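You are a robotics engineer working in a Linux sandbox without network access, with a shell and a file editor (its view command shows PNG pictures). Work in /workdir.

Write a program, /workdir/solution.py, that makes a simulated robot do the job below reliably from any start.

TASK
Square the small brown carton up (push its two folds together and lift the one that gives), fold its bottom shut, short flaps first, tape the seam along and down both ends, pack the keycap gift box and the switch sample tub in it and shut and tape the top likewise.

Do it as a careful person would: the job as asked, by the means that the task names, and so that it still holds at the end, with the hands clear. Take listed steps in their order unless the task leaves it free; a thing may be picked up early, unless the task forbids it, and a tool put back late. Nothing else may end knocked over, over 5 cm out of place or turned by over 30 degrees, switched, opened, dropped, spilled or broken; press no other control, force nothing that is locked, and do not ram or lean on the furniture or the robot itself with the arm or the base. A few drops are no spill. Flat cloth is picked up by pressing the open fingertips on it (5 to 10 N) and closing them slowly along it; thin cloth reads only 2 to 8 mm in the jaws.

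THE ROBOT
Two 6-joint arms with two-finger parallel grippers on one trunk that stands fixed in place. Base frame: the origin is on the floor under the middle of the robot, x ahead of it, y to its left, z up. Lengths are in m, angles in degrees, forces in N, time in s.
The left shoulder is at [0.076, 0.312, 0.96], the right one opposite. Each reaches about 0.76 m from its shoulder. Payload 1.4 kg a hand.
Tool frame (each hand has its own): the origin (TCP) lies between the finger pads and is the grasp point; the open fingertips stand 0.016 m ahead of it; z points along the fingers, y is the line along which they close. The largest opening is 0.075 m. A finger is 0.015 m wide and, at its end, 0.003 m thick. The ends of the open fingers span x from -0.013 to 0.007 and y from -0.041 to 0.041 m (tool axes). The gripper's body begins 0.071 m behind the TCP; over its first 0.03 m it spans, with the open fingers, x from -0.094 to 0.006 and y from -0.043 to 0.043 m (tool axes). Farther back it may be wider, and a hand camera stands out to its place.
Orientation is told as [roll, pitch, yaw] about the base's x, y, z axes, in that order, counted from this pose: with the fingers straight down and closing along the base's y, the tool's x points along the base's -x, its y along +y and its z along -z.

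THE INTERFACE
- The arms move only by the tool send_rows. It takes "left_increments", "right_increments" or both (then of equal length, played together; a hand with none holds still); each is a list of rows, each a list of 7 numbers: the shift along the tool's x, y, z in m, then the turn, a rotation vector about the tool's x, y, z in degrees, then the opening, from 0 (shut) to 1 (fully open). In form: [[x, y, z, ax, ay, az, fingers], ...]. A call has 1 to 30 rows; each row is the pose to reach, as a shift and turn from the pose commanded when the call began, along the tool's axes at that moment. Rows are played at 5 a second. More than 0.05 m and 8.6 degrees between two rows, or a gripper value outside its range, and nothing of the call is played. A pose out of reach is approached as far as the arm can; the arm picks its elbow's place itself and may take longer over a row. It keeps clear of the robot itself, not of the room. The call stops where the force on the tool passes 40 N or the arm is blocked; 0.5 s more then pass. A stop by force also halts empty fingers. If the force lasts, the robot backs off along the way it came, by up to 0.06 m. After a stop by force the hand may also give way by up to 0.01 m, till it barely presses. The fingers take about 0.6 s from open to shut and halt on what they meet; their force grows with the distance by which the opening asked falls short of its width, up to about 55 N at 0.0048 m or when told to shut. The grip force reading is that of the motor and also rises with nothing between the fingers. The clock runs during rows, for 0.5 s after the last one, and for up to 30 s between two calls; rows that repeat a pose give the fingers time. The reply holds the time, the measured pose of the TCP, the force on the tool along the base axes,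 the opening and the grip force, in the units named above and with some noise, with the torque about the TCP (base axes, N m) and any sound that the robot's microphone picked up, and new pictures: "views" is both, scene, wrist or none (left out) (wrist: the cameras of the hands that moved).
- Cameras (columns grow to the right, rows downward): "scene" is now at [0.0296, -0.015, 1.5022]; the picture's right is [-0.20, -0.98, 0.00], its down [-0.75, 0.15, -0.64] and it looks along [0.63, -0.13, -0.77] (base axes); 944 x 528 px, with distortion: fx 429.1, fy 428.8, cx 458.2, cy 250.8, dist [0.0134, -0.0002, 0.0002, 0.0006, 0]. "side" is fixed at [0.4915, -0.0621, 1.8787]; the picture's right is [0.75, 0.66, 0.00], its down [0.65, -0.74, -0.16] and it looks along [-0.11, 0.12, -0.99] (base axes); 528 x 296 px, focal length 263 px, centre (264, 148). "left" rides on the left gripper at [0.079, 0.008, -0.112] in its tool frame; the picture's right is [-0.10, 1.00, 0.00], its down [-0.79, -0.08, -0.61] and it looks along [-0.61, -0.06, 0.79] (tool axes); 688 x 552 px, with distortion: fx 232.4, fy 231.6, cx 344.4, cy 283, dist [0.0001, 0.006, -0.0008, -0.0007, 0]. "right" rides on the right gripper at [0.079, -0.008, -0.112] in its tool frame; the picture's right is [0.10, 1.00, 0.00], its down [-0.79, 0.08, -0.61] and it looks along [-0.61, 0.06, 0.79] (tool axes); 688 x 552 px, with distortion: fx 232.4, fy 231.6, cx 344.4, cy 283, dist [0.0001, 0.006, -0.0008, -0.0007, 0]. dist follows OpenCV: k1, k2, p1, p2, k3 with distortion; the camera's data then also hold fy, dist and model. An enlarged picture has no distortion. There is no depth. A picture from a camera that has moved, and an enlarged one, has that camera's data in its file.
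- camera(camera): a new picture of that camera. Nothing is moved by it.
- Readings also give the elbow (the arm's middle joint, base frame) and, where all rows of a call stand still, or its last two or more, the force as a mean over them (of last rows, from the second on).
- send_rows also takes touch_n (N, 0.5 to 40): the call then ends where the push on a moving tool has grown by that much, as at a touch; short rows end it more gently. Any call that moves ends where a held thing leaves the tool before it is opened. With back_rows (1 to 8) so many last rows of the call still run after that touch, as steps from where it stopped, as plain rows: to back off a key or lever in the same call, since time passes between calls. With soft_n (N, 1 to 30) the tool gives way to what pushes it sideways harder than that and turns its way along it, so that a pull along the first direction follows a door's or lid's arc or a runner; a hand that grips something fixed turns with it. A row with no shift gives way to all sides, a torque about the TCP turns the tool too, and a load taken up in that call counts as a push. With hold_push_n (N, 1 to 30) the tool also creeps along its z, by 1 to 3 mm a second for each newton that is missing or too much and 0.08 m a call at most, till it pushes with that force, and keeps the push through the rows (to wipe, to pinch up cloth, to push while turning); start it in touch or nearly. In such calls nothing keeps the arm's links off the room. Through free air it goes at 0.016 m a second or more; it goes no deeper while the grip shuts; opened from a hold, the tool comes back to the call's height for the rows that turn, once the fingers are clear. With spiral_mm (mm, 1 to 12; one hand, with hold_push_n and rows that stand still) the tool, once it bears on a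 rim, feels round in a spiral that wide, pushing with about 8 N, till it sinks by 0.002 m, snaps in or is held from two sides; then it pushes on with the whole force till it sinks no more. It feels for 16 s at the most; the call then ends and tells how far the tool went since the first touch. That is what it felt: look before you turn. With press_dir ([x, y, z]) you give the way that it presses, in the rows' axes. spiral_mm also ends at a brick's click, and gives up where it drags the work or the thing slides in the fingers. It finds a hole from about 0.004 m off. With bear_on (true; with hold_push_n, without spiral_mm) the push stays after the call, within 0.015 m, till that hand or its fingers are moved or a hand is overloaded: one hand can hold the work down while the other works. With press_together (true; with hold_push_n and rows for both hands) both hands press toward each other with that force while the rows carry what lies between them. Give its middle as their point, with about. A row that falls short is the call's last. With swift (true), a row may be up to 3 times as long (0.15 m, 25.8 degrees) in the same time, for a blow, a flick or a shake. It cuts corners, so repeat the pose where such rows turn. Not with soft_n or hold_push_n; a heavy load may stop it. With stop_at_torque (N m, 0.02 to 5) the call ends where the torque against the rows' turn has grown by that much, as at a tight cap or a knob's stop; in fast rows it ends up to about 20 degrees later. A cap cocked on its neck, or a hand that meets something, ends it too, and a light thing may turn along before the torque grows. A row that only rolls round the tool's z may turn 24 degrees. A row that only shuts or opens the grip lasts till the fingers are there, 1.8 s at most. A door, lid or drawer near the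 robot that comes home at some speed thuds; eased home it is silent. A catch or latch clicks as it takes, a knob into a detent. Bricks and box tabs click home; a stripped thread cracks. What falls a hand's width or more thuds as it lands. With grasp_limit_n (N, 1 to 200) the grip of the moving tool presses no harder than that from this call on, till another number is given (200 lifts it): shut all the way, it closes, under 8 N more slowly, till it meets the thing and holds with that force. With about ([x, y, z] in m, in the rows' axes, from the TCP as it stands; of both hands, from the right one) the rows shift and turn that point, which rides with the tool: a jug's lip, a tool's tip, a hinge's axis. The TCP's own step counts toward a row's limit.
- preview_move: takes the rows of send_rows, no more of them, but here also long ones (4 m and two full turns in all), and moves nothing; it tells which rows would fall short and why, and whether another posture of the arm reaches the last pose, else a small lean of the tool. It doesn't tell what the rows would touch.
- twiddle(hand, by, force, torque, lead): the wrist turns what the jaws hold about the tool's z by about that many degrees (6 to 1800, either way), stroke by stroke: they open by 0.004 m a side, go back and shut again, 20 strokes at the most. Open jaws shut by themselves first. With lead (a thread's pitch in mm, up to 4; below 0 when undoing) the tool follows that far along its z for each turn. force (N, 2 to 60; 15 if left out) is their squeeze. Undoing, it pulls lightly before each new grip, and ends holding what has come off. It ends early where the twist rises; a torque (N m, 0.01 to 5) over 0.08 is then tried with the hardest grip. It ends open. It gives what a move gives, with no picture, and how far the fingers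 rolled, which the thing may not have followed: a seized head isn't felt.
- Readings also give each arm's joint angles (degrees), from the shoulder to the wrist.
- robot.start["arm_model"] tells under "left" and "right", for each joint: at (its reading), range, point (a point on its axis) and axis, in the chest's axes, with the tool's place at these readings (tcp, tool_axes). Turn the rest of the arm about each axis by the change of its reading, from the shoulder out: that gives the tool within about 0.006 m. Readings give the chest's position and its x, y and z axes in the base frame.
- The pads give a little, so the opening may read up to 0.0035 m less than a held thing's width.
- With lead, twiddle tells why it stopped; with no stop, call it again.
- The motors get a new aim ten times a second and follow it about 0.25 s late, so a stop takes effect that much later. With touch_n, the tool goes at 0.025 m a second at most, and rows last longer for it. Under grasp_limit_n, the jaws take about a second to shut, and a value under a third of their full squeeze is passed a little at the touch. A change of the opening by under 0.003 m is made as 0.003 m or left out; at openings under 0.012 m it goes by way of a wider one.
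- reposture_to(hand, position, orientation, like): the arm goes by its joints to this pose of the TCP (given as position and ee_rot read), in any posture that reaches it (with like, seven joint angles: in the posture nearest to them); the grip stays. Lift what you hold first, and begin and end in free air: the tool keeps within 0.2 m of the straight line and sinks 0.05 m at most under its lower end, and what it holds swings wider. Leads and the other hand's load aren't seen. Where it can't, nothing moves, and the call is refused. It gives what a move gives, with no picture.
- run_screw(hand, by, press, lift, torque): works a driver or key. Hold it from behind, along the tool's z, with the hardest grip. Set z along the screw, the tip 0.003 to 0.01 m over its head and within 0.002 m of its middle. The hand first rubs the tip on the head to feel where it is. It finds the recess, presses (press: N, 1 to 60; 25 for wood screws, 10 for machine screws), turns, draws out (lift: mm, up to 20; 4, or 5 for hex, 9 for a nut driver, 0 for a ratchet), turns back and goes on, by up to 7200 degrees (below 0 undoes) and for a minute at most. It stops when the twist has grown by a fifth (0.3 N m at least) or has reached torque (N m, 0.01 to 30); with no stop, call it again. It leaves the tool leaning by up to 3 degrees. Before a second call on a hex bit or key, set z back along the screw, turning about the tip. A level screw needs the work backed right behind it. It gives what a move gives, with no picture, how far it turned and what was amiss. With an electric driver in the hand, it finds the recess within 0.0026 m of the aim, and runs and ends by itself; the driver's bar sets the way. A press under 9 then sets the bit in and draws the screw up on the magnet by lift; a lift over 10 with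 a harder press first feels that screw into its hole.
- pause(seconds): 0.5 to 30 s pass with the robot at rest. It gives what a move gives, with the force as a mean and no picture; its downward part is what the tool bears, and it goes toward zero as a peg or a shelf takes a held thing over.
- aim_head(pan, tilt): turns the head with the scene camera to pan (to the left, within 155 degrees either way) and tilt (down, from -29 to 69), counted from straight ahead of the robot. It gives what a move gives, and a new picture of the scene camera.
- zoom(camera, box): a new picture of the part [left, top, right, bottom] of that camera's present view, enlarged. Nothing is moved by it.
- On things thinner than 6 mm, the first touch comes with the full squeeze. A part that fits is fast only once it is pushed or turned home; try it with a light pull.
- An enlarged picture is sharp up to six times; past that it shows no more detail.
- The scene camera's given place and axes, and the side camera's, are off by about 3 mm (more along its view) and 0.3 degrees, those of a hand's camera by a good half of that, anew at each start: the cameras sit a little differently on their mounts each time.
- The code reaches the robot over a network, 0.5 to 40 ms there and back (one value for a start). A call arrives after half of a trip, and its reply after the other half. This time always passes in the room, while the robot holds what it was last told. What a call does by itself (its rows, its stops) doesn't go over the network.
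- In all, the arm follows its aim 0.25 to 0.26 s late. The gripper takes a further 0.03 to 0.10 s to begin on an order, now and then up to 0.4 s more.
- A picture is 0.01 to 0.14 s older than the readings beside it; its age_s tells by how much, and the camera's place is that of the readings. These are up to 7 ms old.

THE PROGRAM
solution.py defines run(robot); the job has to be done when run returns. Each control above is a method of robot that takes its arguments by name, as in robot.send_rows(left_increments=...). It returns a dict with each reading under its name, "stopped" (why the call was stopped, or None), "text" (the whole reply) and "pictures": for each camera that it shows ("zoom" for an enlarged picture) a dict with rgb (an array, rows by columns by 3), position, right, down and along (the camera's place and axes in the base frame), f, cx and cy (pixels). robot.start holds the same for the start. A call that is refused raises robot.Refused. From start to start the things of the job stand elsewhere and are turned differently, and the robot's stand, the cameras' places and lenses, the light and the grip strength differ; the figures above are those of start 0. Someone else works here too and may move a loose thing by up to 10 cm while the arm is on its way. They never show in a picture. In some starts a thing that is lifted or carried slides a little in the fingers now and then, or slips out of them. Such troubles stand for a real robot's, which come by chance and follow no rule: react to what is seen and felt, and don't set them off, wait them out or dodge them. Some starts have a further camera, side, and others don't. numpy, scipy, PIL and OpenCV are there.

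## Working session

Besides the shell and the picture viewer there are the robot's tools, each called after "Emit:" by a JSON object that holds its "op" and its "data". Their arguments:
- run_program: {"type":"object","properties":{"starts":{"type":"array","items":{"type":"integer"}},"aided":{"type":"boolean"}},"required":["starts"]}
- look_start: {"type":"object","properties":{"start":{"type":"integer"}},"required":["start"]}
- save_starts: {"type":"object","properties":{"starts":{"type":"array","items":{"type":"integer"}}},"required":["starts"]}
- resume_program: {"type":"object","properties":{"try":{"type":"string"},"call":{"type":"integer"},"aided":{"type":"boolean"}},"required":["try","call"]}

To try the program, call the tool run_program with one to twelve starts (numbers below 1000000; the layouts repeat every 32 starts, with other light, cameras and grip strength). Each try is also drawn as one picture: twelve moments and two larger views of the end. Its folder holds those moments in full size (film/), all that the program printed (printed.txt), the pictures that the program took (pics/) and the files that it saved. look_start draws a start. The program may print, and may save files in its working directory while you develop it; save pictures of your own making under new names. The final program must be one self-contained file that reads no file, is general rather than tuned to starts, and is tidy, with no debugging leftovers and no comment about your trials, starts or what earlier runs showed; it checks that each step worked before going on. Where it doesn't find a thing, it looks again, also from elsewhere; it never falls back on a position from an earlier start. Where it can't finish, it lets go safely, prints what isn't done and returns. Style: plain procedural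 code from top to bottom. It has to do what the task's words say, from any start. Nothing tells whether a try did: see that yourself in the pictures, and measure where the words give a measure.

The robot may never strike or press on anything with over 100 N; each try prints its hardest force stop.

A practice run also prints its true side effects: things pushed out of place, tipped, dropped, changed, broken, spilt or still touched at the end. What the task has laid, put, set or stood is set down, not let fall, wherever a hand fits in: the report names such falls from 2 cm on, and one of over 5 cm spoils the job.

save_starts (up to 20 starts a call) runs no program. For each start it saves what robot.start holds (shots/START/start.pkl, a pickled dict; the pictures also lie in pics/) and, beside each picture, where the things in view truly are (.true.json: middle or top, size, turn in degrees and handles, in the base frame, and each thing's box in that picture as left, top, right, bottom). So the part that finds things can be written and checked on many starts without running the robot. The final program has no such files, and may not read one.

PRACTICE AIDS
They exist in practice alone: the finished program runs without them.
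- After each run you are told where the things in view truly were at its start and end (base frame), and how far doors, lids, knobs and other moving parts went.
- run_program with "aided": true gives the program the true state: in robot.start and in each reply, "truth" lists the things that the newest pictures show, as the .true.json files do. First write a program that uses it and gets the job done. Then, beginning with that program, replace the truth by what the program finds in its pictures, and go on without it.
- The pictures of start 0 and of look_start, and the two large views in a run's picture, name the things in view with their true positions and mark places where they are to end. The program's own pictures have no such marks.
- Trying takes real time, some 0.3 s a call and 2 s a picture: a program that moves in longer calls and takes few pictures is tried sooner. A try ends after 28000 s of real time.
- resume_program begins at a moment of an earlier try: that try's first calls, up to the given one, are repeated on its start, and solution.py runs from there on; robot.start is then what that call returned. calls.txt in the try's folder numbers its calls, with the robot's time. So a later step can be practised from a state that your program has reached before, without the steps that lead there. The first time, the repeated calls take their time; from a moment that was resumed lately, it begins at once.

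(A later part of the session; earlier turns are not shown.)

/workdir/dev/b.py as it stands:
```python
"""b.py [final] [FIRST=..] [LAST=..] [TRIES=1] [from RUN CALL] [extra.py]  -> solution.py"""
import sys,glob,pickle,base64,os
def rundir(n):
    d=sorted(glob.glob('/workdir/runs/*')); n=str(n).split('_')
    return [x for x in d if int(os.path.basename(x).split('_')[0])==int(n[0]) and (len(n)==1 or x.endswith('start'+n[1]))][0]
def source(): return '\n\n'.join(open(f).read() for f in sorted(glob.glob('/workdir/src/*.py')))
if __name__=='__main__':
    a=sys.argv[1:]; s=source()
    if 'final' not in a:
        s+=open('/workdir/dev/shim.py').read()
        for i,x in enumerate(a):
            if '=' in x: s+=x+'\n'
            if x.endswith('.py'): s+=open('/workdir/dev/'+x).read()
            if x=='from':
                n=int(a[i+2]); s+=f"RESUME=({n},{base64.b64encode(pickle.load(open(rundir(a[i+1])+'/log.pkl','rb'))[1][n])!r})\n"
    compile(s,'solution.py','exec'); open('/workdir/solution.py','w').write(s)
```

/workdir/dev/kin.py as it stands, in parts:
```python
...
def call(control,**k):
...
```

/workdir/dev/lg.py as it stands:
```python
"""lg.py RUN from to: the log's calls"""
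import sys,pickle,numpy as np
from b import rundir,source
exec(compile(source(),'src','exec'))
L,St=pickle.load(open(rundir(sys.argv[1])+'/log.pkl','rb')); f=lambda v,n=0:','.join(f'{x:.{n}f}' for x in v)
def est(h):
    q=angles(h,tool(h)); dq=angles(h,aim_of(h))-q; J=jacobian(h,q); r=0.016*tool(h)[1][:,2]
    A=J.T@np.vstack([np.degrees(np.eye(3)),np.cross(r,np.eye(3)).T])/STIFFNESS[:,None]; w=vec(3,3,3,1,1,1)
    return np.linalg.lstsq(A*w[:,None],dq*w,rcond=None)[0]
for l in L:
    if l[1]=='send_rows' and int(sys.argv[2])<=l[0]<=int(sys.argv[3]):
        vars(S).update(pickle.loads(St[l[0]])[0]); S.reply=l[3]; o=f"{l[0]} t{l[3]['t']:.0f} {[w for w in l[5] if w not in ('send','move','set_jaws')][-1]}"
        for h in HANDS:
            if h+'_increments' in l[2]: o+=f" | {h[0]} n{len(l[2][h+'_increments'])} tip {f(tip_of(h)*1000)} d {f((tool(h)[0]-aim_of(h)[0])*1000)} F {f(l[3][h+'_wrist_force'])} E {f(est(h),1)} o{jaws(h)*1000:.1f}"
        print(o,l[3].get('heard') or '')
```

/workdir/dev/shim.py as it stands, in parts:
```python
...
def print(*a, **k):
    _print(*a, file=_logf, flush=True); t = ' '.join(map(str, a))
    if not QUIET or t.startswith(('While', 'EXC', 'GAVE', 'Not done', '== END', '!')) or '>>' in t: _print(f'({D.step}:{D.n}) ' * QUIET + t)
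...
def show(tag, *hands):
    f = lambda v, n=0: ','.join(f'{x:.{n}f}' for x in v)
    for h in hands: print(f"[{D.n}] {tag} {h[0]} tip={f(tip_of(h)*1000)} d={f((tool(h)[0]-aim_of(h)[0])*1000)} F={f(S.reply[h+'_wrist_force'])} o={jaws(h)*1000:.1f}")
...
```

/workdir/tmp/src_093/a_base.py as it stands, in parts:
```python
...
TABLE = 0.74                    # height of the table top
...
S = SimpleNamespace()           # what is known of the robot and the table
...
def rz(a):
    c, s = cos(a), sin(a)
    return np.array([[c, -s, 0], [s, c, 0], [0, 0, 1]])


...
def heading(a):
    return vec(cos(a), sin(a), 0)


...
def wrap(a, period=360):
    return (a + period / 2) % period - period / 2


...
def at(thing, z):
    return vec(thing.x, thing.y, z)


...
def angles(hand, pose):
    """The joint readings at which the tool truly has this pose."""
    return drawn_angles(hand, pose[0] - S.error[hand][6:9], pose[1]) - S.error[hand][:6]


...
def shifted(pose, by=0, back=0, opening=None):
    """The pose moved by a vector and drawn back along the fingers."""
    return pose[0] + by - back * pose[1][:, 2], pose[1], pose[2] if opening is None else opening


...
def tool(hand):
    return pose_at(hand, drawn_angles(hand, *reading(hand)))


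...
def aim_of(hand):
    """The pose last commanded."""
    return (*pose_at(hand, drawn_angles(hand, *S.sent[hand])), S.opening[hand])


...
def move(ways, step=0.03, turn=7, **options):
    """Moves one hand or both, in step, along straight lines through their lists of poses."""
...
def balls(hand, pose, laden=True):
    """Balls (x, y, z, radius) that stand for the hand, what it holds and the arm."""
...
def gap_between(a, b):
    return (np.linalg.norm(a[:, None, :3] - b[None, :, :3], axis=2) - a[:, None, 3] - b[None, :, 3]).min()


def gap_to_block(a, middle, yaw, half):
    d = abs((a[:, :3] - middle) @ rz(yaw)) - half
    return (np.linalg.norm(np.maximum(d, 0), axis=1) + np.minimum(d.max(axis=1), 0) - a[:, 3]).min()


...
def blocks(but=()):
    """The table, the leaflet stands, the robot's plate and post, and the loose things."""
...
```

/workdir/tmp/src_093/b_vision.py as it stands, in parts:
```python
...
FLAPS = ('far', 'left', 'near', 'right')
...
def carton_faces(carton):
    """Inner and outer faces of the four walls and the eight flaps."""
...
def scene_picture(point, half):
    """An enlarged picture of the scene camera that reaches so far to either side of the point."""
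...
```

```bash
cd /workdir/dev; cat shim.py | head -120; ls
```

```text
# ======== DEV SHIM
import pickle, time, base64, traceback
np.set_printoptions(precision=4, suppress=True, linewidth=200)
D = SimpleNamespace(n=0, log=[], known={}, states={}, step=0, pics=0, after={})
LONG = {'carton': 'small brown carton', 'gift box': 'keycap gift box', 'tub': 'switch sample tub', 'gun': 'teal tape gun'}
_call, _sighting, _solve = call, sighting, solve_error
_print, QUIET, _logf = print, False, open('log.txt', 'w')
def print(*a, **k):
    _print(*a, file=_logf, flush=True); t = ' '.join(map(str, a))
    if not QUIET or t.startswith(('While', 'EXC', 'GAVE', 'Not done', '== END', '!')) or '>>' in t: _print(f'({D.step}:{D.n}) ' * QUIET + t)
def state():
    d = {k: v for k, v in vars(S).items() if k not in ('robot', 'reply', 'head')}
    if hasattr(S, 'head'): d['head'] = {**S.head, 'rgb': S.head['rgb'].shape}
    return pickle.dumps((d, D.step, D.known))
def call(control, **kw):
    D.states[D.n] = D.states.get(D.n) or state()
    t0 = time.time(); D.n += 1; r = _call(control, **kw)
    D.known.update({t['name']: {**t, 'n': D.n} for t in r.get('truth') or [] if 'shirt' not in t['name']})
    D.log.append((D.n, control, kw, {k: v for k, v in r.items() if k != 'pictures'}, time.time() - t0, [f.name for f in traceback.extract_stack()[-6:-1]]))
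    odd = [l[:200] for l in r['text'].split('\n') if l.startswith(('stopped', 'the ', 'left hand', 'right hand')) and 'stops so far' not in l]
    if odd and not r.get('stopped'): print(f'[{D.n}] >>', odd)
    return r
def status():
    return ' '.join(''.join(w[0] for w in n.replace('back', 'K').split()[3:]) + f"={t['now']:.0f}" for n, t in sorted(D.known.items(), key=lambda a: a[0].split()[::-1]) if 'moves' in t and abs(t['now']) > 1.5)
def true_of(name):
    t = D.known.get(LONG[name])
    if not t or t['n'] != D.n: return ''
    c, yaw = np.array(t['centre']), t['yaw']
    if name == 'carton':
        w = D.known.get('small brown carton left wall', {}).get('now', 2); yaw += 90; g = S.things['carton']
        if g.lying and not g.sealed: c = c - 0.075 * cos(w) * heading(yaw + 90)
        elif not g.lying:
            if g.sealed: yaw += 180
            c = c + 0.0768 * heading(yaw - (90 - w)); yaw = wrap(yaw, 180)
    return f" T {c[0]*1000:.0f},{c[1]*1000:.0f},{c[2]*1000:.0f} y{yaw:.0f}" + (f" t{t['tilt']}" if t['tilt'] else '') + (' ' + status() if name == 'carton' else '')
_fit = fit
def fit(picture, name, guess, window, turn, spans={}):
    t = _fit(picture, name, guess, window, turn, spans); D.log.append((D.n, 'fit', name, guess, t, spans, picture['shown'].shape, cv2.imencode('.png', picture['shown'])[1], {k: picture[k] for k in ('position', 'right', 'down', 'along')}, S.edge))
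    if name in S.things or name != 'carton': tr = true_of(name)
    else: tr = ''
    print(f"[{D.n}] {'w ' if 'reading' in picture else ''}{name} {t.x*1000:.0f},{t.y*1000:.0f} y{t.yaw:.0f}", *(f'{k[0]}{getattr(t, k):.0f}' for k in spans), f"v{t.in_view:.2f} e{t.edges:.2f} c{t.colour:.2f}".replace('0.', '.') + tr)
    return t
def solve_error(hand, views, scene):
    m = _solve(hand, views, scene); print(hand, (S.error[hand] * np.repeat([1, 1000, 1], [6, 6, 2])).round(1), round(m, 2)); return m
def show(tag, *hands):
    f = lambda v, n=0: ','.join(f'{x:.{n}f}' for x in v)
    for h in hands: print(f"[{D.n}] {tag} {h[0]} tip={f(tip_of(h)*1000)} d={f((tool(h)[0]-aim_of(h)[0])*1000)} F={f(S.reply[h+'_wrist_force'])} o={jaws(h)*1000:.1f}")
def peek(tag='', cam='scene'):
    call('camera', camera=cam); print(f'[{D.n}] {tag}', true_of('carton'))
FIRST, LAST, RESUME, BODY, TRIES, EVERY, CAMS, STOP, BOX = 0, 99, None, None, 3, 1, [], 9999, [300,150,660,352]
def run(robot):
    begin(robot); first = FIRST
    if RESUME:
        D.n, blob = RESUME; d, step, D.known = pickle.loads(base64.b64decode(blob)); vars(S).update(d); first = FIRST or step
        S.head = {**S.head, 'rgb': np.zeros(S.head['rgb'], np.uint8)}
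    try:
        if BODY: S.tries = 0; BODY()
        for D.step in range(first, min(LAST + 1, len(STEPS))):
            words, step = STEPS[D.step]; D.states[D.n] = state(); print(f"== {D.step} [{D.n}] t{S.reply['t']:.0f} {words}")
            if TRIES == 1: S.tries = 0; step()
            elif not attempt(words, step): print('GAVE UP'); break
            if D.step in (10, 11, 12) and all(LONG[n] in D.known for n in LONG):
                t = D.known[LONG['carton']]; Y = rz(t['yaw'] + 90); c = np.array(t['centre']) - 0.0768 * Y[:, 0]
                if D.step == 12: print('! in carton', *(f"{n} {(1000 * Y.T @ (np.array(D.known[LONG[n]]['centre']) - c)).round()} y{wrap(D.known[LONG[n]]['yaw'] - t['yaw'], 180):.0f} n{D.known[LONG[n]]['n']}" for n in ITEMS), status())
        else: D.step += 1; print(f"== END [{D.n}] t{S.reply['t']:.0f}")
    except Exception as e:
        print('EXC', repr(e), [f'{f.name}:{f.lineno}' for f in traceback.extract_tb(e.__traceback__)][1:])
    finally:
        D.states[D.n] = state(); pickle.dump((D.log, D.states), open('log.pkl', 'wb'))
b.py
cal.py
cal2.py
crack.py
crop.py
data.py
dry.py
dry1.py
e1.py
e10.py
e2.py
e3.py
e4.py
e5.py
e6.py
e7.py
e8.py
e9.py
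e_.py
ed.py
endsm.py
endv.py
gap.py
geo.py
go.sh
heard.py
inc.py
jumps.py
kin.py
kin2.py
lay.py
lay2.py
lg.py
lib0.py
longs.py
m1.py
mk.sh
mont.py
off.py
offs.py
refit.py
res.py
s1.py
s2.py
s3.py
shim.py
st1.py
st2.py
st2old.py
st2x.py
st3.py
st4.py
st5.py
st6.py
su.py
t1.py
t2.py
t3.py
t4.py
t5.py
t6.py
t7.py
t9.py
t_.py
track.py
vis.py
x.py
x1.py
x2.py
x_.py
xe1.py
xends.py
xg.py
xlog.py
xlook.py
xr.py
xs.py
xt.py
```

```bash
cd /workdir/dev; cat > boxs.py <<'E'
"""boxs.py GLOB...: gift box in the carton, estimate vs truth, per look"""
import sys,glob,pickle,numpy as np
from b import source
exec(compile(source(),'src','exec'))
for d in sorted(sum((glob.glob('../runs/'+g) for g in sys.argv[1:]),[])):
    try: L,St=pickle.load(open(d+'/log.pkl','rb'))
    except Exception: continue
    known={}; c=None; out=[]; fits={}
    for l in L:
        if l[1]=='fit':
            if l[2]=='carton': c=l[4]
            elif l[2]=='gift box' and 'seen_inside' in last[5]: fits.setdefault(l[0],[]).append((l[4],c,dict(known)))
        else:
            last=l
            known.update({t['name']:t for t in l[3].get('truth') or []})
    for n,fs in fits.items():
        b,c,k=max(fs,key=lambda f:f[0].edges)
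        e=1000*rz(c.yaw).T@(at(b,0)-at(c,0))
        t=k['small brown carton']; w=k['small brown carton left wall']['now']; yaw=t['yaw']+270; cc=np.array(t['centre'])+0.0768*heading(yaw-(90-w)); yaw=wrap(yaw,180)
        tt=1000*rz(yaw).T@(np.array(k['keycap gift box']['centre'])-cc)
        out.append(f"{n}:({e[0]:.0f},{e[1]:.1f}|T {tt[0]:.0f},{tt[1]:.1f} y{wrap(k['keycap gift box']['yaw']-yaw-90,180):.0f} v{b.in_view:.2f})")
    print(d[8:],f"e{pickle.loads(St[max(St)])[0]['edge']:.2f}",*out, 'end',*(f"{k[-18:-9].strip()}={t['now']:.0f}" for k,t in []))
E
python3 boxs.py '093*' '099*'
```

```text
093_start57 e0.24 368:(34,0.9|T 34,-6.6 y-2 v0.69) end
093_start58 e0.29 358:(36,3.5|T 36,-3.3 y0 v0.71) end
093_start59 e0.28 357:(36,3.6|T 37,-6.3 y-1 v0.70) end
093_start60 e0.39 368:(36,1.9|T 36,-3.8 y0 v0.41) end
093_start62 e0.24 375:(36,4.8|T 37,-4.2 y0 v0.71) 384:(33,0.8|T 32,-6.3 y0 v0.63) end
093_start63 e0.39 375:(37,-0.7|T 36,-4.4 y0 v0.43) end
093_start79 e0.39 end
093_start88 e0.38 369:(34,2.9|T 36,-1.9 y0 v0.43) end
099_start100 e0.33 352:(36,2.0|T 36,-6.7 y-1 v0.70) end
099_start101 e0.34 end
099_start102 e0.38 370:(36,3.0|T 36,-5.5 y0 v0.43) end
099_start103 e0.38 385:(36,6.7|T 35,1.6 y-1 v0.43) 394:(34,5.0|T 33,-1.4 y-1 v0.40) 403:(32,5.2|T 32,-2.3 y-1 v0.40) 417:(27,4.1|T 26,-0.4 y-1 v0.37) 420:(28,4.0|T 26,-0.4 y-1 v0.37) end
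099_start104 e0.33 354:(38,2.4|T 38,-3.7 y-1 v0.72) end
099_start105 e0.33 362:(35,0.7|T 35,-5.3 y-1 v0.70) end
099_start106 e0.34 364:(39,1.1|T 38,-6.6 y-1 v0.72) end
099_start107 e0.34 362:(36,1.2|T 35,-6.5 y1 v0.70) end
099_start108 e0.34 439:(37,2.0|T 37,-6.6 y-1 v0.70) end
099_start109 e0.29 361:(37,2.9|T 36,-5.7 y0 v0.70) end
099_start110 e0.24 362:(36,6.6|T 36,-2.0 y-1 v0.70) 371:(33,1.6|T 32,-5.3 y-1 v0.45) end
099_start111 e0.39 364:(38,5.0|T 37,-0.2 y0 v0.42) 373:(35,0.4|T 33,-6.0 y0 v0.39) 376:(34,-0.3|T 33,-6.0 y0 v0.40) end
```

```bash
cd /workdir/dev; cat xe1.py; cat b.py; cat mont.py; cat ed.py
```

```text
def BODY():
    S.tries=1; shut_and_tape(); ends('x')
"""b.py [final] [FIRST=..] [LAST=..] [TRIES=1] [from RUN CALL] [extra.py]  -> solution.py"""
import sys,glob,pickle,base64,os
def rundir(n):
    d=sorted(glob.glob('/workdir/runs/*')); n=str(n).split('_')
    return [x for x in d if int(os.path.basename(x).split('_')[0])==int(n[0]) and (len(n)==1 or x.endswith('start'+n[1]))][0]
def source(): return '\n\n'.join(open(f).read() for f in sorted(glob.glob('/workdir/src/*.py')))
if __name__=='__main__':
    a=sys.argv[1:]; s=source()
    if 'final' not in a:
        s+=open('/workdir/dev/shim.py').read()
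        for i,x in enumerate(a):
            if '=' in x: s+=x+'\n'
            if x.endswith('.py'): s+=open('/workdir/dev/'+x).read()
            if x=='from':
                n=int(a[i+2]); s+=f"RESUME=({n},{base64.b64encode(pickle.load(open(rundir(a[i+1])+'/log.pkl','rb'))[1][n])!r})\n"
    compile(s,'solution.py','exec'); open('/workdir/solution.py','w').write(s)
import sys,glob,os
from PIL import Image, ImageDraw
# usage: mont.py run|last cols width pattern...
run=sys.argv[1]
d=sorted(glob.glob('/workdir/runs/*'),key=lambda s:int(os.path.basename(s).split('_')[0]))
n=run.split('_'); d=d[-1] if run=='last' else [x for x in d if int(os.path.basename(x).split('_')[0])==int(n[0]) and (len(n)==1 or x.endswith('start'+n[1]))][0]
cols=int(sys.argv[2]); w=int(sys.argv[3]); fs=[]
for p in sys.argv[4:]:
    fs+=sorted(glob.glob(d+'/'+(p if '/' in p else 'pics/'+p+'*.png')))
ims=[Image.open(f).convert('RGB') for f in fs]
ims=[i.resize((w,int(i.height*w/i.width)),Image.LANCZOS) for i in ims]
rows=[ims[i:i+cols] for i in range(0,len(ims),cols)]
W=Image.new('RGB',(w*cols,sum(max(i.height for i in r) for r in rows))); y=0; k=0
for r in rows:
    for j,i in enumerate(r):
        D=ImageDraw.Draw(i); D.rectangle([0,0,90,12],fill=(0,0,0)); D.text((2,0),os.path.basename(fs[k])[:-4],fill=(255,255,0)); k+=1
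        W.paste(i,(j*w,y))
    y+=max(i.height for i in r)
W.save('/workdir/tmp/m.jpg',quality=88); print(d,len(fs),W.size)
"""helpers for editing src"""
def sub(f,a,b,n=1):
    p=f'/workdir/src/{f}'; import glob; p=glob.glob(p+'*')[0]; s=open(p).read(); assert s.count(a)>=1 and (n==0 or s.count(a)==n),(s.count(a),a); open(p,'w').write(s.replace(a,b))
def cut(f,a,b,new):
    import glob; p=glob.glob(f'/workdir/src/{f}*')[0]; s=open(p).read(); i=s.index(a); j=s.index(b,i+1) if b else len(s); open(p,'w').write(s[:i]+new+s[j:])
```

```bash
cd /workdir/dev; cat > x_.py <<'E'
def BODY():
    way_in = [shifted(pose, -0.001 * heading(S.things['carton'].yaw), opening=0.88) for pose in S.way_in]
    move({'left': way_in[1:3]}, step=0.012); show('a','left')
    for p in way_in[3:]:
        move({'left': [p]}, step=0.012); show('b','left')
    call('camera', camera='left'); scene_picture(at(S.things['carton'], TABLE + 0.1), 0.25)
    print(way_in[-1][1].round(2))
E
python3 b.py FIRST=11 LAST=10 from 99_103 404 x_.py
```

```text
(no output)
```

Emit:
{"op": "resume_program", "data": {"try": "099_start103", "call": 404, "aided": true}}

```text
start 103: the program ran to its end; ended at 799 s after 6 calls; force stops 0; side effects: none; picture: runs/100_start103/film.png
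truly, at the start (base frame, m): small brown carton middle [0.534, -0.089, 0.742], turned -104.0 degrees; keycap gift box middle [0.633, 0.107, 0.758], turned 120.0 degrees; small brown carton inside top [0.491, -0.078, 0.818], turned -104.0 degrees; switch sample tub middle [0.523, 0.135, 0.761], turned -35.0 degrees; small brown carton back bottom flap middle [0.411, -0.213, 0.751], turned to 0.0 degrees (shut 90.0, open 0.0); small brown carton right bottom flap middle [0.406, -0.248, 0.744], turned to -0.0 degrees (shut 90.0, open 0.0); small brown carton front bottom flap middle [0.448, -0.068, 0.742], turned to 0.0 degrees (shut 90.0, open 0.0); small brown carton left bottom flap middle [0.46, -0.035, 0.748], turned to 0.0 degrees (shut 90.0, open 0.0); small brown carton back wall middle [0.497, -0.235, 0.751], turned to 178.0 degrees (shut 90.0, open 0.0); small brown carton left wall middle [0.543, -0.055, 0.748], turned to 2.0 degrees (shut 90.0, open 0.0); small brown carton back top flap middle [0.583, -0.257, 0.751], turned to 0.0 degrees (shut 90.0, open 0.0); folded green t-shirt middle [0.536, 0.515, 0.77], turned -89.0 degrees; small brown carton front top flap middle [0.62, -0.111, 0.742], turned to 0.0 degrees (shut 90.0, open 0.0); small brown carton left top flap middle [0.625, -0.076, 0.748], turned to 0.0 degrees (shut 90.0, open 0.0); folded green t-shirt middle [0.533, 0.505, 0.75], turned -91.0 degrees
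truly, at the end (base frame, m): small brown carton middle [0.551, 0.063, 0.792], turned -66.0 degrees; keycap gift box middle [0.51, 0.046, 0.765], turned 113.0 degrees; small brown carton inside top [0.481, 0.031, 0.748], turned -66.0 degrees; switch sample tub middle [0.558, 0.266, 0.761], turned -5.0 degrees; small brown carton front bottom flap middle [0.516, 0.047, 0.742], turned to 90.2 degrees (shut 90.0, open 0.0); small brown carton back bottom flap middle [0.448, 0.009, 0.742], turned to 90.3 degrees (shut 90.0, open 0.0); small brown carton right bottom flap middle [0.511, -0.04, 0.746], turned to 90.0 degrees (shut 90.0, open 0.0); small brown carton left bottom flap middle [0.453, 0.096, 0.746], turned to 90.0 degrees (shut 90.0, open 0.0); small brown carton back wall middle [0.413, -0.006, 0.792], turned to 92.6 degrees (shut 90.0, open 0.0); small brown carton right wall middle [0.528, -0.074, 0.792], turned to 87.4 degrees (shut 90.0, open 0.0); small brown carton front top flap middle [0.551, 0.063, 0.881], turned to -1.4 degrees (shut 90.0, open 0.0); small brown carton left wall middle [0.436, 0.13, 0.792], turned to 87.4 degrees (shut 90.0, open 0.0); small brown carton back top flap middle [0.414, -0.006, 0.881], turned to 1.1 degrees (shut 90.0, open 0.0); small brown carton right top flap middle [0.528, -0.074, 0.877], turned to 0.0 degrees (shut 90.0, open 0.0); small brown carton left top flap middle [0.436, 0.13, 0.877], turned to -0.2 degrees (shut 90.0, open 0.0); teal tape gun middle [0.48, -0.532, 0.769], turned 38.0 degrees
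truly, parts that move: small brown carton back bottom flap turns from 90 (shut) to 0 (open) degrees: 0 at the start, -9.8 to 90.4 on the way, 90.3 at the end; small brown carton right bottom flap turns from 90 (shut) to 0 (open) degrees: -0 at the start, -0 to 156.4 on the way, 90 at the end; small brown carton front bottom flap turns from 90 (shut) to 0 (open) degrees: 0 at the start, -3 to 90.4 on the way, 90.2 at the end; small brown carton left bottom flap turns from 90 (shut) to 0 (open) degrees: 0 at the start, -0.4 to 154.4 on the way, 90 at the end; small brown carton back wall turns from 90 (shut) to 0 (open) degrees: 178 at the start, 45 to 178 on the way, 92.6 at the end; small brown carton left wall turns from 90 (shut) to 0 (open) degrees: 2 at the start, 2 to 135 on the way, 87.4 at the end; small brown carton back top flap turns from 90 (shut) to 0 (open) degrees: 0 at the start, -5.6 to 6.2 on the way, 1.1 at the end; small brown carton front top flap turns from 90 (shut) to 0 (open) degrees: 0 at the start, -7.6 to 13.2 on the way, -1.4 at the end
[405] a l tip=500,30,811 d=-0,1,1 F=2,-1,0 o=65.7
[406] b l tip=505,32,792 d=1,1,2 F=-2,2,-1 o=65.7
[407] b l tip=508,33,773 d=-0,1,2 F=-0,-0,0 o=65.7
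[408] b l tip=510,35,762 d=-0,2,1 F=-3,4,0 o=65.7
[[-0.4   0.9   0.19]
 [ 0.92  0.39  0.08]
 [-0.    0.21 -0.98]]
== END [410] t799
```

```bash
cd /workdir/dev; ls ../runs/100_start103/pics; python3 mont.py 100 2 750 '*left' '*zoom'
```

```text
460_left.json
460_left.png
461_zoom.json
461_zoom.png
/workdir/runs/100_start103 2 (1500, 601)
```

View /workdir/tmp/m.jpg

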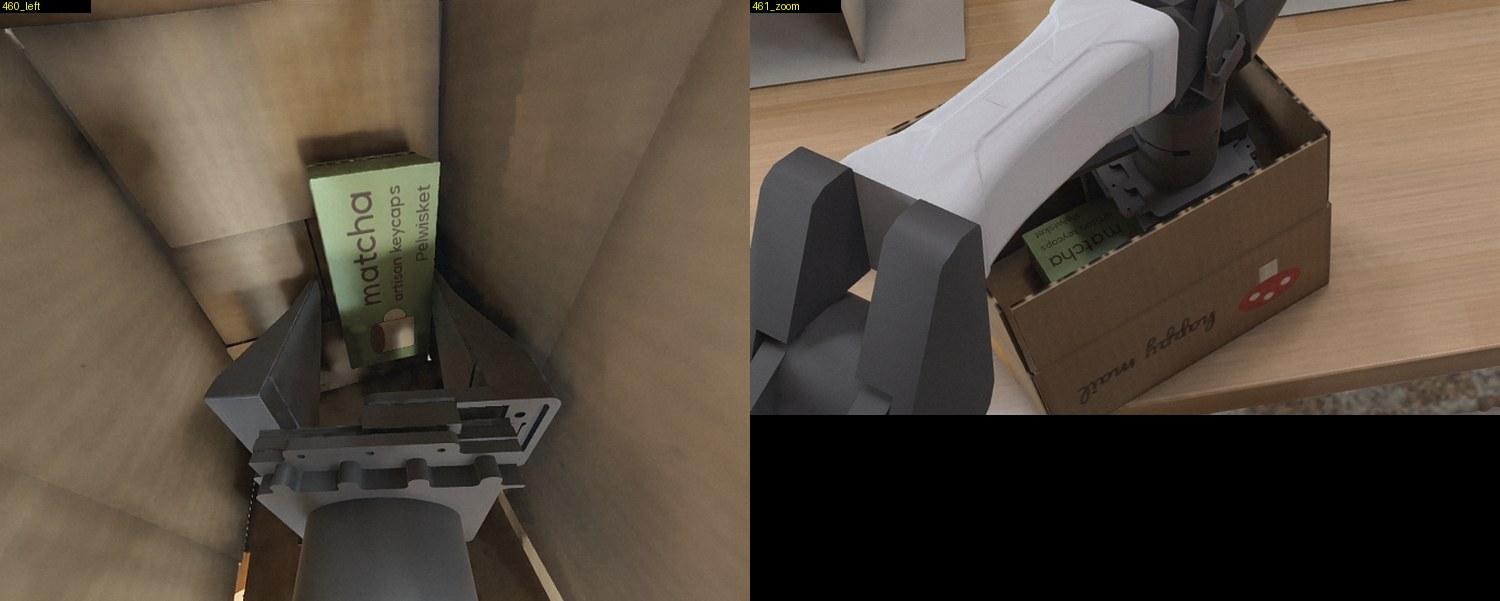

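```bash
cd /workdir/dev; cat > x_.py <<'E'
def BODY():
    show('b','left'); call('camera', camera='left'); scene_picture(at(S.things['carton'], TABLE + 0.15), 0.3); print(tool('left')[1].round(2), aim_of('left')[1].round(2), (angles('left',aim_of('left'))-angles('left',tool('left'))).round(1))
E
python3 b.py FIRST=11 LAST=10 from 99_103 405 x_.py
```

```text
(no output)
```

Emit:
{"op": "resume_program", "data": {"try": "099_start103", "call": 405, "aided": true}}

```text
start 103: the program ran to its end; ended at 802 s after 2 calls; force stops 0; side effects: parcel gift box is still touched; parcel carton front top is still touched; picture: runs/101_start103/film.png
truly, at the start (base frame, m): small brown carton middle [0.534, -0.089, 0.742], turned -104.0 degrees; keycap gift box middle [0.633, 0.107, 0.758], turned 120.0 degrees; small brown carton inside top [0.491, -0.078, 0.818], turned -104.0 degrees; switch sample tub middle [0.523, 0.135, 0.761], turned -35.0 degrees; small brown carton back bottom flap middle [0.411, -0.213, 0.751], turned to 0.0 degrees (shut 90.0, open 0.0); small brown carton right bottom flap middle [0.406, -0.248, 0.744], turned to -0.0 degrees (shut 90.0, open 0.0); small brown carton front bottom flap middle [0.448, -0.068, 0.742], turned to 0.0 degrees (shut 90.0, open 0.0); small brown carton left bottom flap middle [0.46, -0.035, 0.748], turned to 0.0 degrees (shut 90.0, open 0.0); small brown carton back wall middle [0.497, -0.235, 0.751], turned to 178.0 degrees (shut 90.0, open 0.0); small brown carton left wall middle [0.543, -0.055, 0.748], turned to 2.0 degrees (shut 90.0, open 0.0); small brown carton back top flap middle [0.583, -0.257, 0.751], turned to 0.0 degrees (shut 90.0, open 0.0); folded green t-shirt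 middle [0.536, 0.515, 0.77], turned -89.0 degrees; small brown carton front top flap middle [0.62, -0.111, 0.742], turned to 0.0 degrees (shut 90.0, open 0.0); small brown carton left top flap middle [0.625, -0.076, 0.748], turned to 0.0 degrees (shut 90.0, open 0.0); folded green t-shirt middle [0.533, 0.505, 0.75], turned -91.0 degrees
truly, at the end (base frame, m): small brown carton middle [0.551, 0.063, 0.792], turned -66.0 degrees; keycap gift box middle [0.518, 0.049, 0.774], turned 113.0 degrees; small brown carton inside top [0.481, 0.031, 0.749], turned -66.0 degrees; switch sample tub middle [0.558, 0.266, 0.761], turned -5.0 degrees; small brown carton front bottom flap middle [0.516, 0.047, 0.743], turned to 90.2 degrees (shut 90.0, open 0.0); small brown carton back bottom flap middle [0.448, 0.009, 0.744], turned to 90.3 degrees (shut 90.0, open 0.0); small brown carton right bottom flap middle [0.511, -0.04, 0.747], turned to 90.0 degrees (shut 90.0, open 0.0); small brown carton left bottom flap middle [0.453, 0.096, 0.747], turned to 90.0 degrees (shut 90.0, open 0.0); small brown carton front top flap middle [0.554, 0.064, 0.881], turned to -1.4 degrees (shut 90.0, open 0.0); small brown carton back wall middle [0.414, -0.006, 0.795], turned to 92.6 degrees (shut 90.0, open 0.0); small brown carton right wall middle [0.529, -0.073, 0.794], turned to 87.4 degrees (shut 90.0, open 0.0); small brown carton left wall middle [0.437, 0.13, 0.794], turned to 87.4 degrees (shut 90.0, open 0.0); small brown carton back top flap middle [0.416, -0.005, 0.884], turned to 1.1 degrees (shut 90.0, open 0.0); small brown carton right top flap middle [0.53, -0.073, 0.879], turned to 0.0 degrees (shut 90.0, open 0.0); small brown carton left top flap middle [0.438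, 0.131, 0.879], turned to -0.2 degrees (shut 90.0, open 0.0); teal tape gun middle [0.48, -0.532, 0.769], turned 38.0 degrees
truly, parts that move: small brown carton back bottom flap turns from 90 (shut) to 0 (open) degrees: 0 at the start, 0 to 90.3 on the way, 90.3 at the end; small brown carton right bottom flap turns from 90 (shut) to 0 (open) degrees: -0 at the start, -0 to 90 on the way, 90 at the end; small brown carton front bottom flap turns from 90 (shut) to 0 (open) degrees: 0 at the start, 0 to 90.2 on the way, 90.2 at the end; small brown carton left bottom flap turns from 90 (shut) to 0 (open) degrees: 0 at the start, 0 to 90 on the way, 90 at the end; small brown carton back wall turns from 90 (shut) to 0 (open) degrees: 178 at the start, 92.6 to 178 on the way, 92.6 at the end; small brown carton left wall turns from 90 (shut) to 0 (open) degrees: 2 at the start, 2 to 87.4 on the way, 87.4 at the end; small brown carton back top flap turns from 90 (shut) to 0 (open) degrees: 0 at the start, 0 to 1.1 on the way, 1.1 at the end; small brown carton front top flap turns from 90 (shut) to 0 (open) degrees: 0 at the start, -1.4 to 0 on the way, -1.4 at the end
[405] b l tip=519,38,770 d=8,4,9 F=-3,2,6 o=65.9
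[[-0.4   0.89  0.23]
 [ 0.92  0.39  0.11]
 [ 0.    0.26 -0.97]] [[-0.4   0.9   0.19]
 [ 0.92  0.39  0.08]
 [-0.    0.21 -0.98]] [ 0.1  0.5  0.5  0.1 -2.6  0.2]
== END [407] t802
```

```bash
cd /workdir/dev; python3 mont.py 101 2 750 '*left' '*zoom'
```

```text
/workdir/runs/101_start103 2 (1500, 601)
```

View /workdir/tmp/m.jpg

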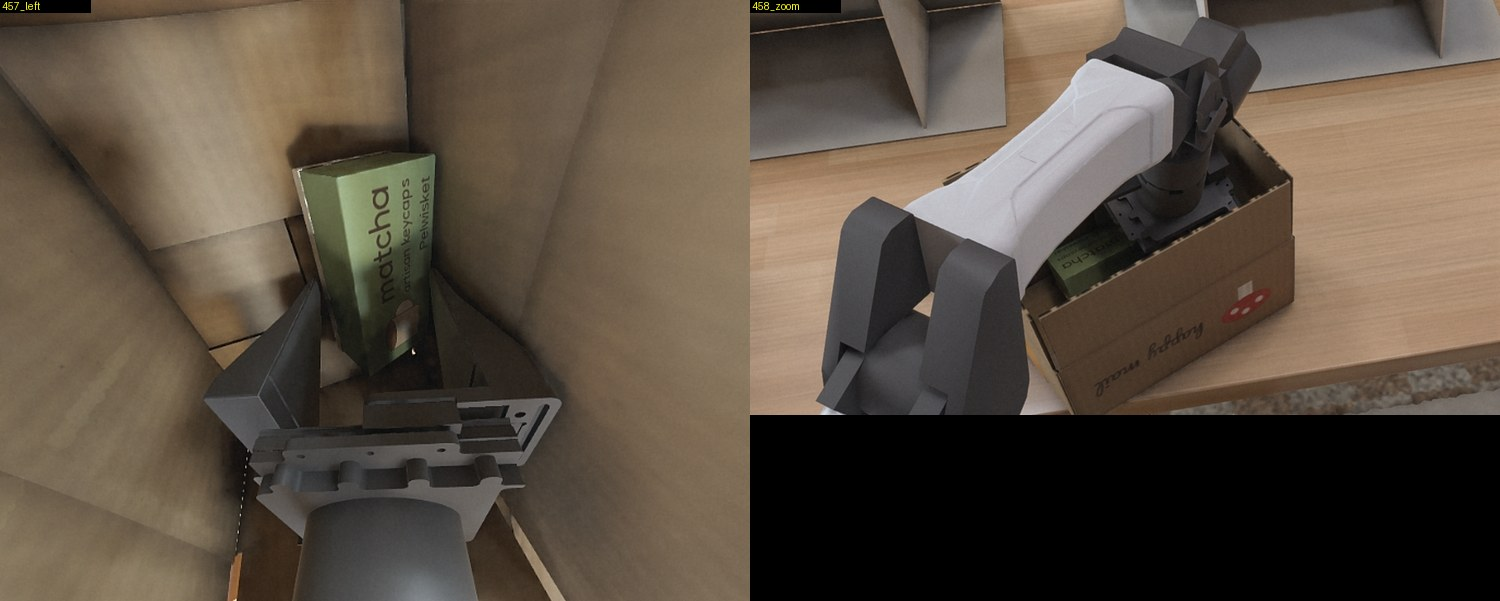

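```bash
cd /workdir/dev; python3 lg.py 99_111 335 342 | cut -c1-200; python3 lg.py 99_111 392 404 | cut -c1-200; cat ../runs/099_start111/printed.txt; ls ../runs/099_start111; grep -n -i "leant" -r ../runs/099_start111/*.txt | cut -c1-400
```

```text
337 t678 travel | l n8 tip 434,264,829 d -2,1,1 F -5,1,-0 E -0.0,-0.1,-0.3 o74.9 
339 t679 travel | l n1 tip 436,266,810 d -1,-1,2 F -0,-0,1 E -0.3,0.2,-2.3 o74.9 
341 t683 pick_up | l n6 tip 438,266,773 d 0,0,0 F -1,0,4 E 0.0,0.0,0.0 o74.9 
393 t777 pick_up | l n6 tip 563,266,754 d 0,2,-0 F 1,-1,0 E -0.5,-0.8,0.2 o74.5 
394 t780 shut_on | l n1 tip 563,266,753 d -0,2,-1 F -1,0,0 E -0.5,-0.5,0.9 o51.3 
395 t782 pick_up | l n4 tip 563,266,805 d 0,1,-4 F 0,1,-3 E -0.7,0.0,2.7 o51.3 
396 t788 travel | l n30 tip 450,-14,963 d -4,-4,-6 F -6,4,-2 E -1.4,1.0,4.1 o51.3 
397 t789 travel | l n1 tip 452,14,946 d -2,-4,-7 F -4,3,-1 E -1.3,0.5,5.1 o51.3 
399 t793 pack | l n16 tip 435,18,769 d 0,3,-3 F -3,3,0 E -0.6,-0.9,3.1 o51.3 
400 t795 pack | l n3 tip 439,13,762 d 5,-2,-1 F 3,-2,2 E -1.3,0.2,0.6 o51.3 
401 t795 release | l n1 tip 440,13,761 d 6,-2,-1 F -2,3,2 E -1.2,0.0,0.8 o61.2 
402 t799 leave_inside | l n15 tip 453,15,947 d -1,-3,-5 F 1,-1,-1 E -1.2,0.1,4.1 o61.2 
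403 t802 travel | l n14 tip 303,417,1003 d -0,-4,-1 F 2,1,1 E -0.5,-0.2,1.7 o61.2 
(10:341) While packing the gift box: a move was stopped (stopped in row 6 (left hand): the force on the tool changed by as much as was asked; the commanded pose now lies on the row's line, as far along as the tool got).
(10:373) While packing the gift box: the gift box is not to be seen in the carton.
(11:400) [400] >> ['the left forearm leant on something, up to 6 N']
(11:401) [401] >> ['the left forearm leant on something, up to 6 N']
(11:402) [402] >> ['the left forearm leant on something, up to 5 N']
(12:423) ! in carton gift box [ 46.  -4. -27.] y2 n423 tub [-23.  -8. -27.] y57 n423 Kbf=90 fbf=90 lbf=90 rbf=90 ltf=95 rtf=92 Kw=92 lw=88 rw=88
(16:539) == END [539] t1068
calls.txt
film
film.png
log.pkl
log.txt
pics
printed.txt
solution.py
../runs/099_start111/log.txt:123:[400] >> ['the left forearm leant on something, up to 6 N']
../runs/099_start111/log.txt:124:[401] >> ['the left forearm leant on something, up to 6 N']
../runs/099_start111/log.txt:125:[402] >> ['the left forearm leant on something, up to 5 N']
../runs/099_start111/printed.txt:3:(11:400) [400] >> ['the left forearm leant on something, up to 6 N']
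../runs/099_start111/printed.txt:4:(11:401) [401] >> ['the left forearm leant on something, up to 6 N']
../runs/099_start111/printed.txt:5:(11:402) [402] >> ['the left forearm leant on something, up to 5 N']
```

```bash
cd /workdir/dev; cat > fore.py <<'E'
"""fore.py GLOB: forearm's gap to the carton's flap edges at the lowest packing poses"""
import sys,glob,pickle,numpy as np
from b import source
exec(compile(source(),'src','exec'))
for d in sorted(sum((glob.glob('../runs/'+g) for g in sys.argv[1:]),[])):
    L,St=pickle.load(open(d+'/log.pkl','rb')); out=[]
    for l in L:
        if l[1]=='send_rows' and l[5][-2:]==['move','send'] and l[5][-3]=='pack' and len(l[2]['left_increments'])<8:
            vars(S).update(pickle.loads(St[l[0]])[0]); S.reply=l[3]; c=S.things['carton']
            F=carton_faces(c)[1:12:3]; e=np.concatenate([np.linspace(f[2],f[3],20) for f in F]); e=np.c_[e,np.zeros(len(e))]
            B=balls('left',aim_of('left'),laden=False); arm=B[-13:]
            out.append(f"{l[0]}: fore {gap_between(arm[3:10],e)*1000:.0f} wrist {gap_between(arm[:2],e)*1000:.0f} q{angles('left',aim_of('left')).round().astype(int)} d{((tool('left')[0]-aim_of('left')[0])*1000).round()}")
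    print(d[8:],f'{S.edge:.2f}',*out)
E
python3 fore.py '099_start10[0239]' '099_start11*' '093_start6[03]' '093_start88'
```

```text
093_start60 0.39 363: fore 72 wrist 3 q[ 38  74  33  64 104 -31] d[-1. -1.  2.] 388: fore 69 wrist 1 q[ 40  74  32  73  91 -27] d[ 1. -1.  0.]
093_start63 0.39 370: fore 75 wrist 2 q[ 36  76  30  68 101 -31] d[ 1. -1.  2.] 398: fore 71 wrist -2 q[ 39  70  41  72  88 -32] d[2. 0. 1.]
093_start88 0.38 364: fore 78 wrist 1 q[ 35  76  30  68  99 -29] d[-0.  1.  0.] 383: fore 75 wrist 1 q[ 37  75  30  76  86 -26] d[ 1.  1. -1.]
099_start100 0.33 347: fore 78 wrist -5 q[ 42  67  49  59 100 -33] d[1. 1. 1.] 366: fore 74 wrist -7 q[ 44  67  48  68  87 -30] d[ 2. -0. -0.]
099_start102 0.38 365: fore 81 wrist 1 q[ 37  71  40  63 101 -32] d[-1.  1.  0.] 384: fore 74 wrist -1 q[ 39  71  38  73  88 -29] d[0. 1. 0.]
099_start103 0.38 380: fore 71 wrist 3 q[ 37  69  44  57 101 -34] d[-0.  1.  1.] 436: fore 66 wrist 2 q[ 39  70  41  67  88 -30] d[ 1.  3. 16.] 502: fore 65 wrist 1 q[ 41  67  47  64  88 -29] d[ 1.  3. 16.]
099_start109 0.29 356: fore 73 wrist 2 q[ 45  66  49  57 100 -33] d[-0. -1.  1.] 375: fore 68 wrist -2 q[ 47  66  48  66  87 -30] d[ 3. -2.  1.]
099_start110 0.24 357: fore 74 wrist 6 q[ 45  66  49  57 100 -33] d[-0. -0.  2.] 394: fore 69 wrist 1 q[ 48  61  58  61  87 -31] d[ 2. -1.  0.]
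099_start111 0.39 359: fore 76 wrist 1 q[ 36  76  29  69 102 -33] d[-1.  1.  1.] 400: fore 76 wrist -6 q[ 38  74  32  79  89 -32] d[ 5. -2. -1.]
```

```bash
cd /workdir/dev; cat > t_.py <<'E'
import sys,glob,pickle,numpy as np
from b import source,rundir
exec(compile(source(),'src','exec'))
for r,n in (('99_111',400),('99_100',366),('99_100',347),('99_102',384)):
    L,St=pickle.load(open(rundir(r)+'/log.pkl','rb')); l=[l for l in L if l[0]==n and l[1]=='send_rows'][0]
    vars(S).update(pickle.loads(St[n])[0]); S.reply=l[3]; c=S.things['carton']; print(r,n,round(c.x,3),round(c.y,3),round(c.yaw),[round(getattr(c,f)) for f in FLAPS])
    B=balls('left',aim_of('left'),laden=False); arm=B[-13:]
    for i in (0,1,9,8,7):
        print('  ',i,(1000*rz(c.yaw).T@(arm[i,:3]-at(c,0))).round(),[round(1000*gap_between(arm[i:i+1],np.c_[np.linspace(f[2],f[3],60),np.zeros(60)])) for f in carton_faces(c)[1:12:3]])
    print('  elbow',(1000*arm[2,:3]).round(),l[3]['left_elbow'],'upper',(1000*arm[10:,:3]).round().tolist(), [round(1000*gap_to_block(arm,*b)) for b in blocks()[:7]])
E
python3 t_.py
```

```text
99_111 400 0.467 0.027 21 [-1, -2, 0, 0]
   0 [-16. -45. 944.] [57, 122, 27, 34]
   1 [ 10. -87. 939.] [31, 163, 50, -6]
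   9 [ -12.  -51. 1018.] [91, 153, 76, 77]
   8 [ -32.  -18. 1029.] [114, 132, 76, 106]
   7 [ -52.   16. 1041.] [137, 118, 82, 137]
  elbow [ 276.  131. 1031.] [0.275, 0.1311, 1.0329] upper [[168.0, 215.0, 995.0], [205.0, 187.0, 1007.0], [239.0, 159.0, 1019.0]] [158, 223, 218, 234, 220, 61, 221]
99_100 366 0.428 0.002 18 [-2, -3, 1, 1]
   0 [-18. -50. 946.] [61, 129, 24, 28]
   1 [  6. -94. 944.] [38, 172, 46, -8]
   9 [ -16.  -53. 1020.] [97, 157, 74, 77]
   8 [ -34.  -20. 1036.] [121, 140, 82, 109]
   7 [ -52.   13. 1053.] [145, 130, 93, 143]
  elbow [ 249.  119. 1065.] [0.2489, 0.119, 1.066] upper [[155.0, 209.0, 1013.0], [187.0, 178.0, 1030.0], [217.0, 149.0, 1047.0]] [163, 218, 210, 224, 210, 78, 207]
99_100 347 0.425 0.001 17 [-1, -1, 1, 1]
   0 [  8. -48. 940.] [34, 124, 47, 28]
   1 [ 34. -91. 945.] [12, 167, 73, -5]
   9 [   4.  -43. 1014.] [78, 143, 82, 78]
   8 [ -15.  -11. 1031.] [104, 128, 85, 111]
   7 [ -34.   21. 1049.] [129, 120, 93, 146]
  elbow [ 257.  126. 1064.] [0.2569, 0.1259, 1.0639] upper [[158.0, 213.0, 1012.0], [192.0, 183.0, 1030.0], [223.0, 156.0, 1047.0]] [159, 200, 190, 202, 188, 77, 212]
99_102 384 0.467 0.024 19 [-1, -3, 1, 0]
   0 [-22. -46. 948.] [64, 125, 22, 34]
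   1 [  4. -88. 946.] [38, 167, 45, -1]
   9 [ -20.  -48. 1022.] [100, 154, 74, 82]
   8 [ -40.  -15. 1035.] [123, 136, 78, 112]
   7 [ -61.   18. 1049.] [147, 124, 87, 144]
  elbow [ 269.  130. 1046.] [0.2681, 0.131, 1.0491] upper [[165.0, 215.0, 1003.0], [200.0, 186.0, 1018.0], [234.0, 159.0, 1032.0]] [165, 230, 223, 237, 223, 69, 218]
```

```bash
cd /workdir/dev; python3 lg.py 99_103 437 480 | cut -c1-130; sed -n 126,163p ../runs/099_start103/log.txt | grep -v "carton" | cut -c1-120
```

```text
438 t854 set_down | l n16 tip 469,-2,947 d 18,-12,2 F -4,3,-3 E -2.1,1.3,-0.3 o50.9 
439 t861 travel | l n29 tip 564,267,810 d 1,0,1 F 7,0,0 E -0.2,-0.0,-0.5 o50.9 
440 t862 put_down | l n3 tip 564,267,768 d 0,0,2 F 1,0,1 E -0.0,-0.2,-1.3 o50.9 
441 t863 put_down | l n3 tip 563,268,755 d -0,1,1 F 0,2,1 E -0.1,-0.2,-0.8 o50.9 
442 t864 release | l n1 tip 563,267,755 d -0,1,1 F -0,0,1 E -0.2,-0.1,-0.6 o75.1 
443 t865 put_down | l n2 tip 563,267,812 d -0,1,-2 F 6,0,-1 E -0.3,0.4,1.5 o75.1 
444 t866 back_away | l n3 tip 563,267,849 d -0,0,-0 F -3,0,-0 E -0.4,0.2,0.2 o75.1 
445 t867 back_away | l n3 tip 568,266,884 d 5,-0,0 F 6,-0,-1 E -0.5,0.0,-0.1 o75.1 
446 t870 travel | l n10 tip 302,421,1005 d -1,0,1 F 2,1,2 E 0.4,0.0,-2.3 o75.1 
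450 t875 travel | l n11 tip 558,262,836 d 0,0,2 F 3,-2,1 E -0.1,-0.2,-1.3 o75.1 
452 t876 travel | l n5 tip 573,267,835 d 1,1,1 F -8,1,-1 E 0.4,-0.3,-1.1 o75.1 
454 t877 travel | l n1 tip 571,267,813 d -1,1,-1 F 8,-0,1 E 0.3,0.0,0.6 o75.1 
456 t880 pick_up | l n6 tip 567,263,755 d -0,1,1 F -0,0,0 E 0.2,-0.5,-1.3 o75.1 
457 t886 shut_on | l n1 tip 567,262,755 d 0,0,1 F -3,0,1 E 0.1,-0.3,-0.6 o0.0 
459 t890 back_away | l n3 tip 566,262,787 d -1,0,-2 F 0,0,-1 E 0.2,0.1,1.0 o0.0 
460 t891 back_away | l n3 tip 566,262,823 d -0,0,-1 F -1,0,-1 E 0.2,0.1,0.8 o0.0 
461 t893 travel | l n11 tip 302,422,1005 d -1,1,0 F 2,1,2 E 0.2,-0.1,-0.4 o0.0 
465 t898 travel | l n12 tip 540,210,834 d 2,1,0 F -7,1,0 E 0.0,-0.2,-0.7 o75.1 
467 t902 travel | l n12 tip 551,214,833 d -1,1,-1 F 5,-0,1 E -0.1,0.1,0.5 o75.1 
469 t902 travel | l n1 tip 540,212,834 d -1,1,-0 F 6,0,-0 E -0.0,-0.1,-0.0 o75.1 
471 t906 travel | l n13 tip 541,210,815 d 1,2,1 F 7,-1,-0 E -0.1,-0.3,-1.2 o75.1 
473 t909 travel | l n12 tip 550,214,833 d -1,0,-1 F 3,-1,0 E 0.2,0.3,0.9 o75.1 
475 t912 travel | l n13 tip 540,212,834 d -0,1,-0 F 3,-0,-0 E -0.2,0.1,0.3 o75.1 
478 t916 back_away | l n3 tip 540,213,868 d -1,2,-1 F 5,-0,0 E -0.1,-0.1,1.1 o75.1 
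479 t917 back_away | l n3 tip 541,212,903 d 1,1,-1 F -2,0,-2 E -0.5,-0.1,1.0 o75.1 
480 t920 travel | l n11 tip 303,422,1005 d -0,1,0 F 3,1,0 E 0.1,-0.2,-0.3 o75.1 
== 11 [420] t820 packing the tub
[423] tub 552,263 y0 v1.01 e.94 c.87 T 558,266,761 y-5
[425] w tub 566,268 y0 v.56 e.91 c.99 T 558,266,761 y-5
[427] w tub 569,267 y0 v.68 e.85 c.99 T 558,266,761 y-5
[429] w tub 563,267 y0 v.59 e.94 c.99 T 558,266,761 y-5
While packing the tub: the tub does not go down.
[449] tub 557,262 y0 v1.01 e.95 c.89 T 562,265,761 y-5
[451] w tub 572,266 y0 v.56 e.82 c.98 T 562,265,761 y-5
[453] w tub 572,266 y0 v.71 e.89 c.99 T 562,265,761 y-5
[455] w tub 567,262 y0 v.62 e.91 c.99 T 554,244,761 y-6
While packing the tub: the left hand has no hold of the tub.
[464] tub 538,209 y0 v1.01 e.97 c.90 T 542,212,761 y-6
[466] w tub 553,213 y0 v.53 e.80 c.86 T 542,212,761 y-6
[468] w tub 541,211 y0 v.74 e.95 c.97 T 542,212,761 y-6
[470] w tub 540,208 y0 v.74 e.93 c.99 T 542,212,761 y-6
[472] w tub 550,213 y0 v.44 e.95 c.88 T 542,212,761 y-6
[474] w tub 540,211 y0 v.74 e.92 c.98 T 542,212,761 y-6
[476] w tub 553,210 y0 v.53 e.87 c.87 T 542,212,761 y-6
While packing the tub: the tub does not stay in its place.
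[483] tub 538,209 y0 v1.01 e.98 c.94 T 542,212,761 y-6
[485] w tub 552,213 y0 v.53 e.86 c.86 T 542,212,761 y-6
[487] w tub 541,211 y0 v.74 e.95 c.97 T 542,212,761 y-6
[489] w tub 539,208 y0 v.74 e.95 c.99 T 542,212,761 y-6
[491] w tub 550,213 y0 v.44 e.92 c.87 T 542,212,761 y-6
[493] w tub 541,211 y0 v.74 e.94 c.97 T 542,212,761 y-6
[495] w tub 540,209 y0 v.62 e.94 c.97 T 542,212,761 y-6
While packing the tub: the tub does not go down.
GAVE UP
```

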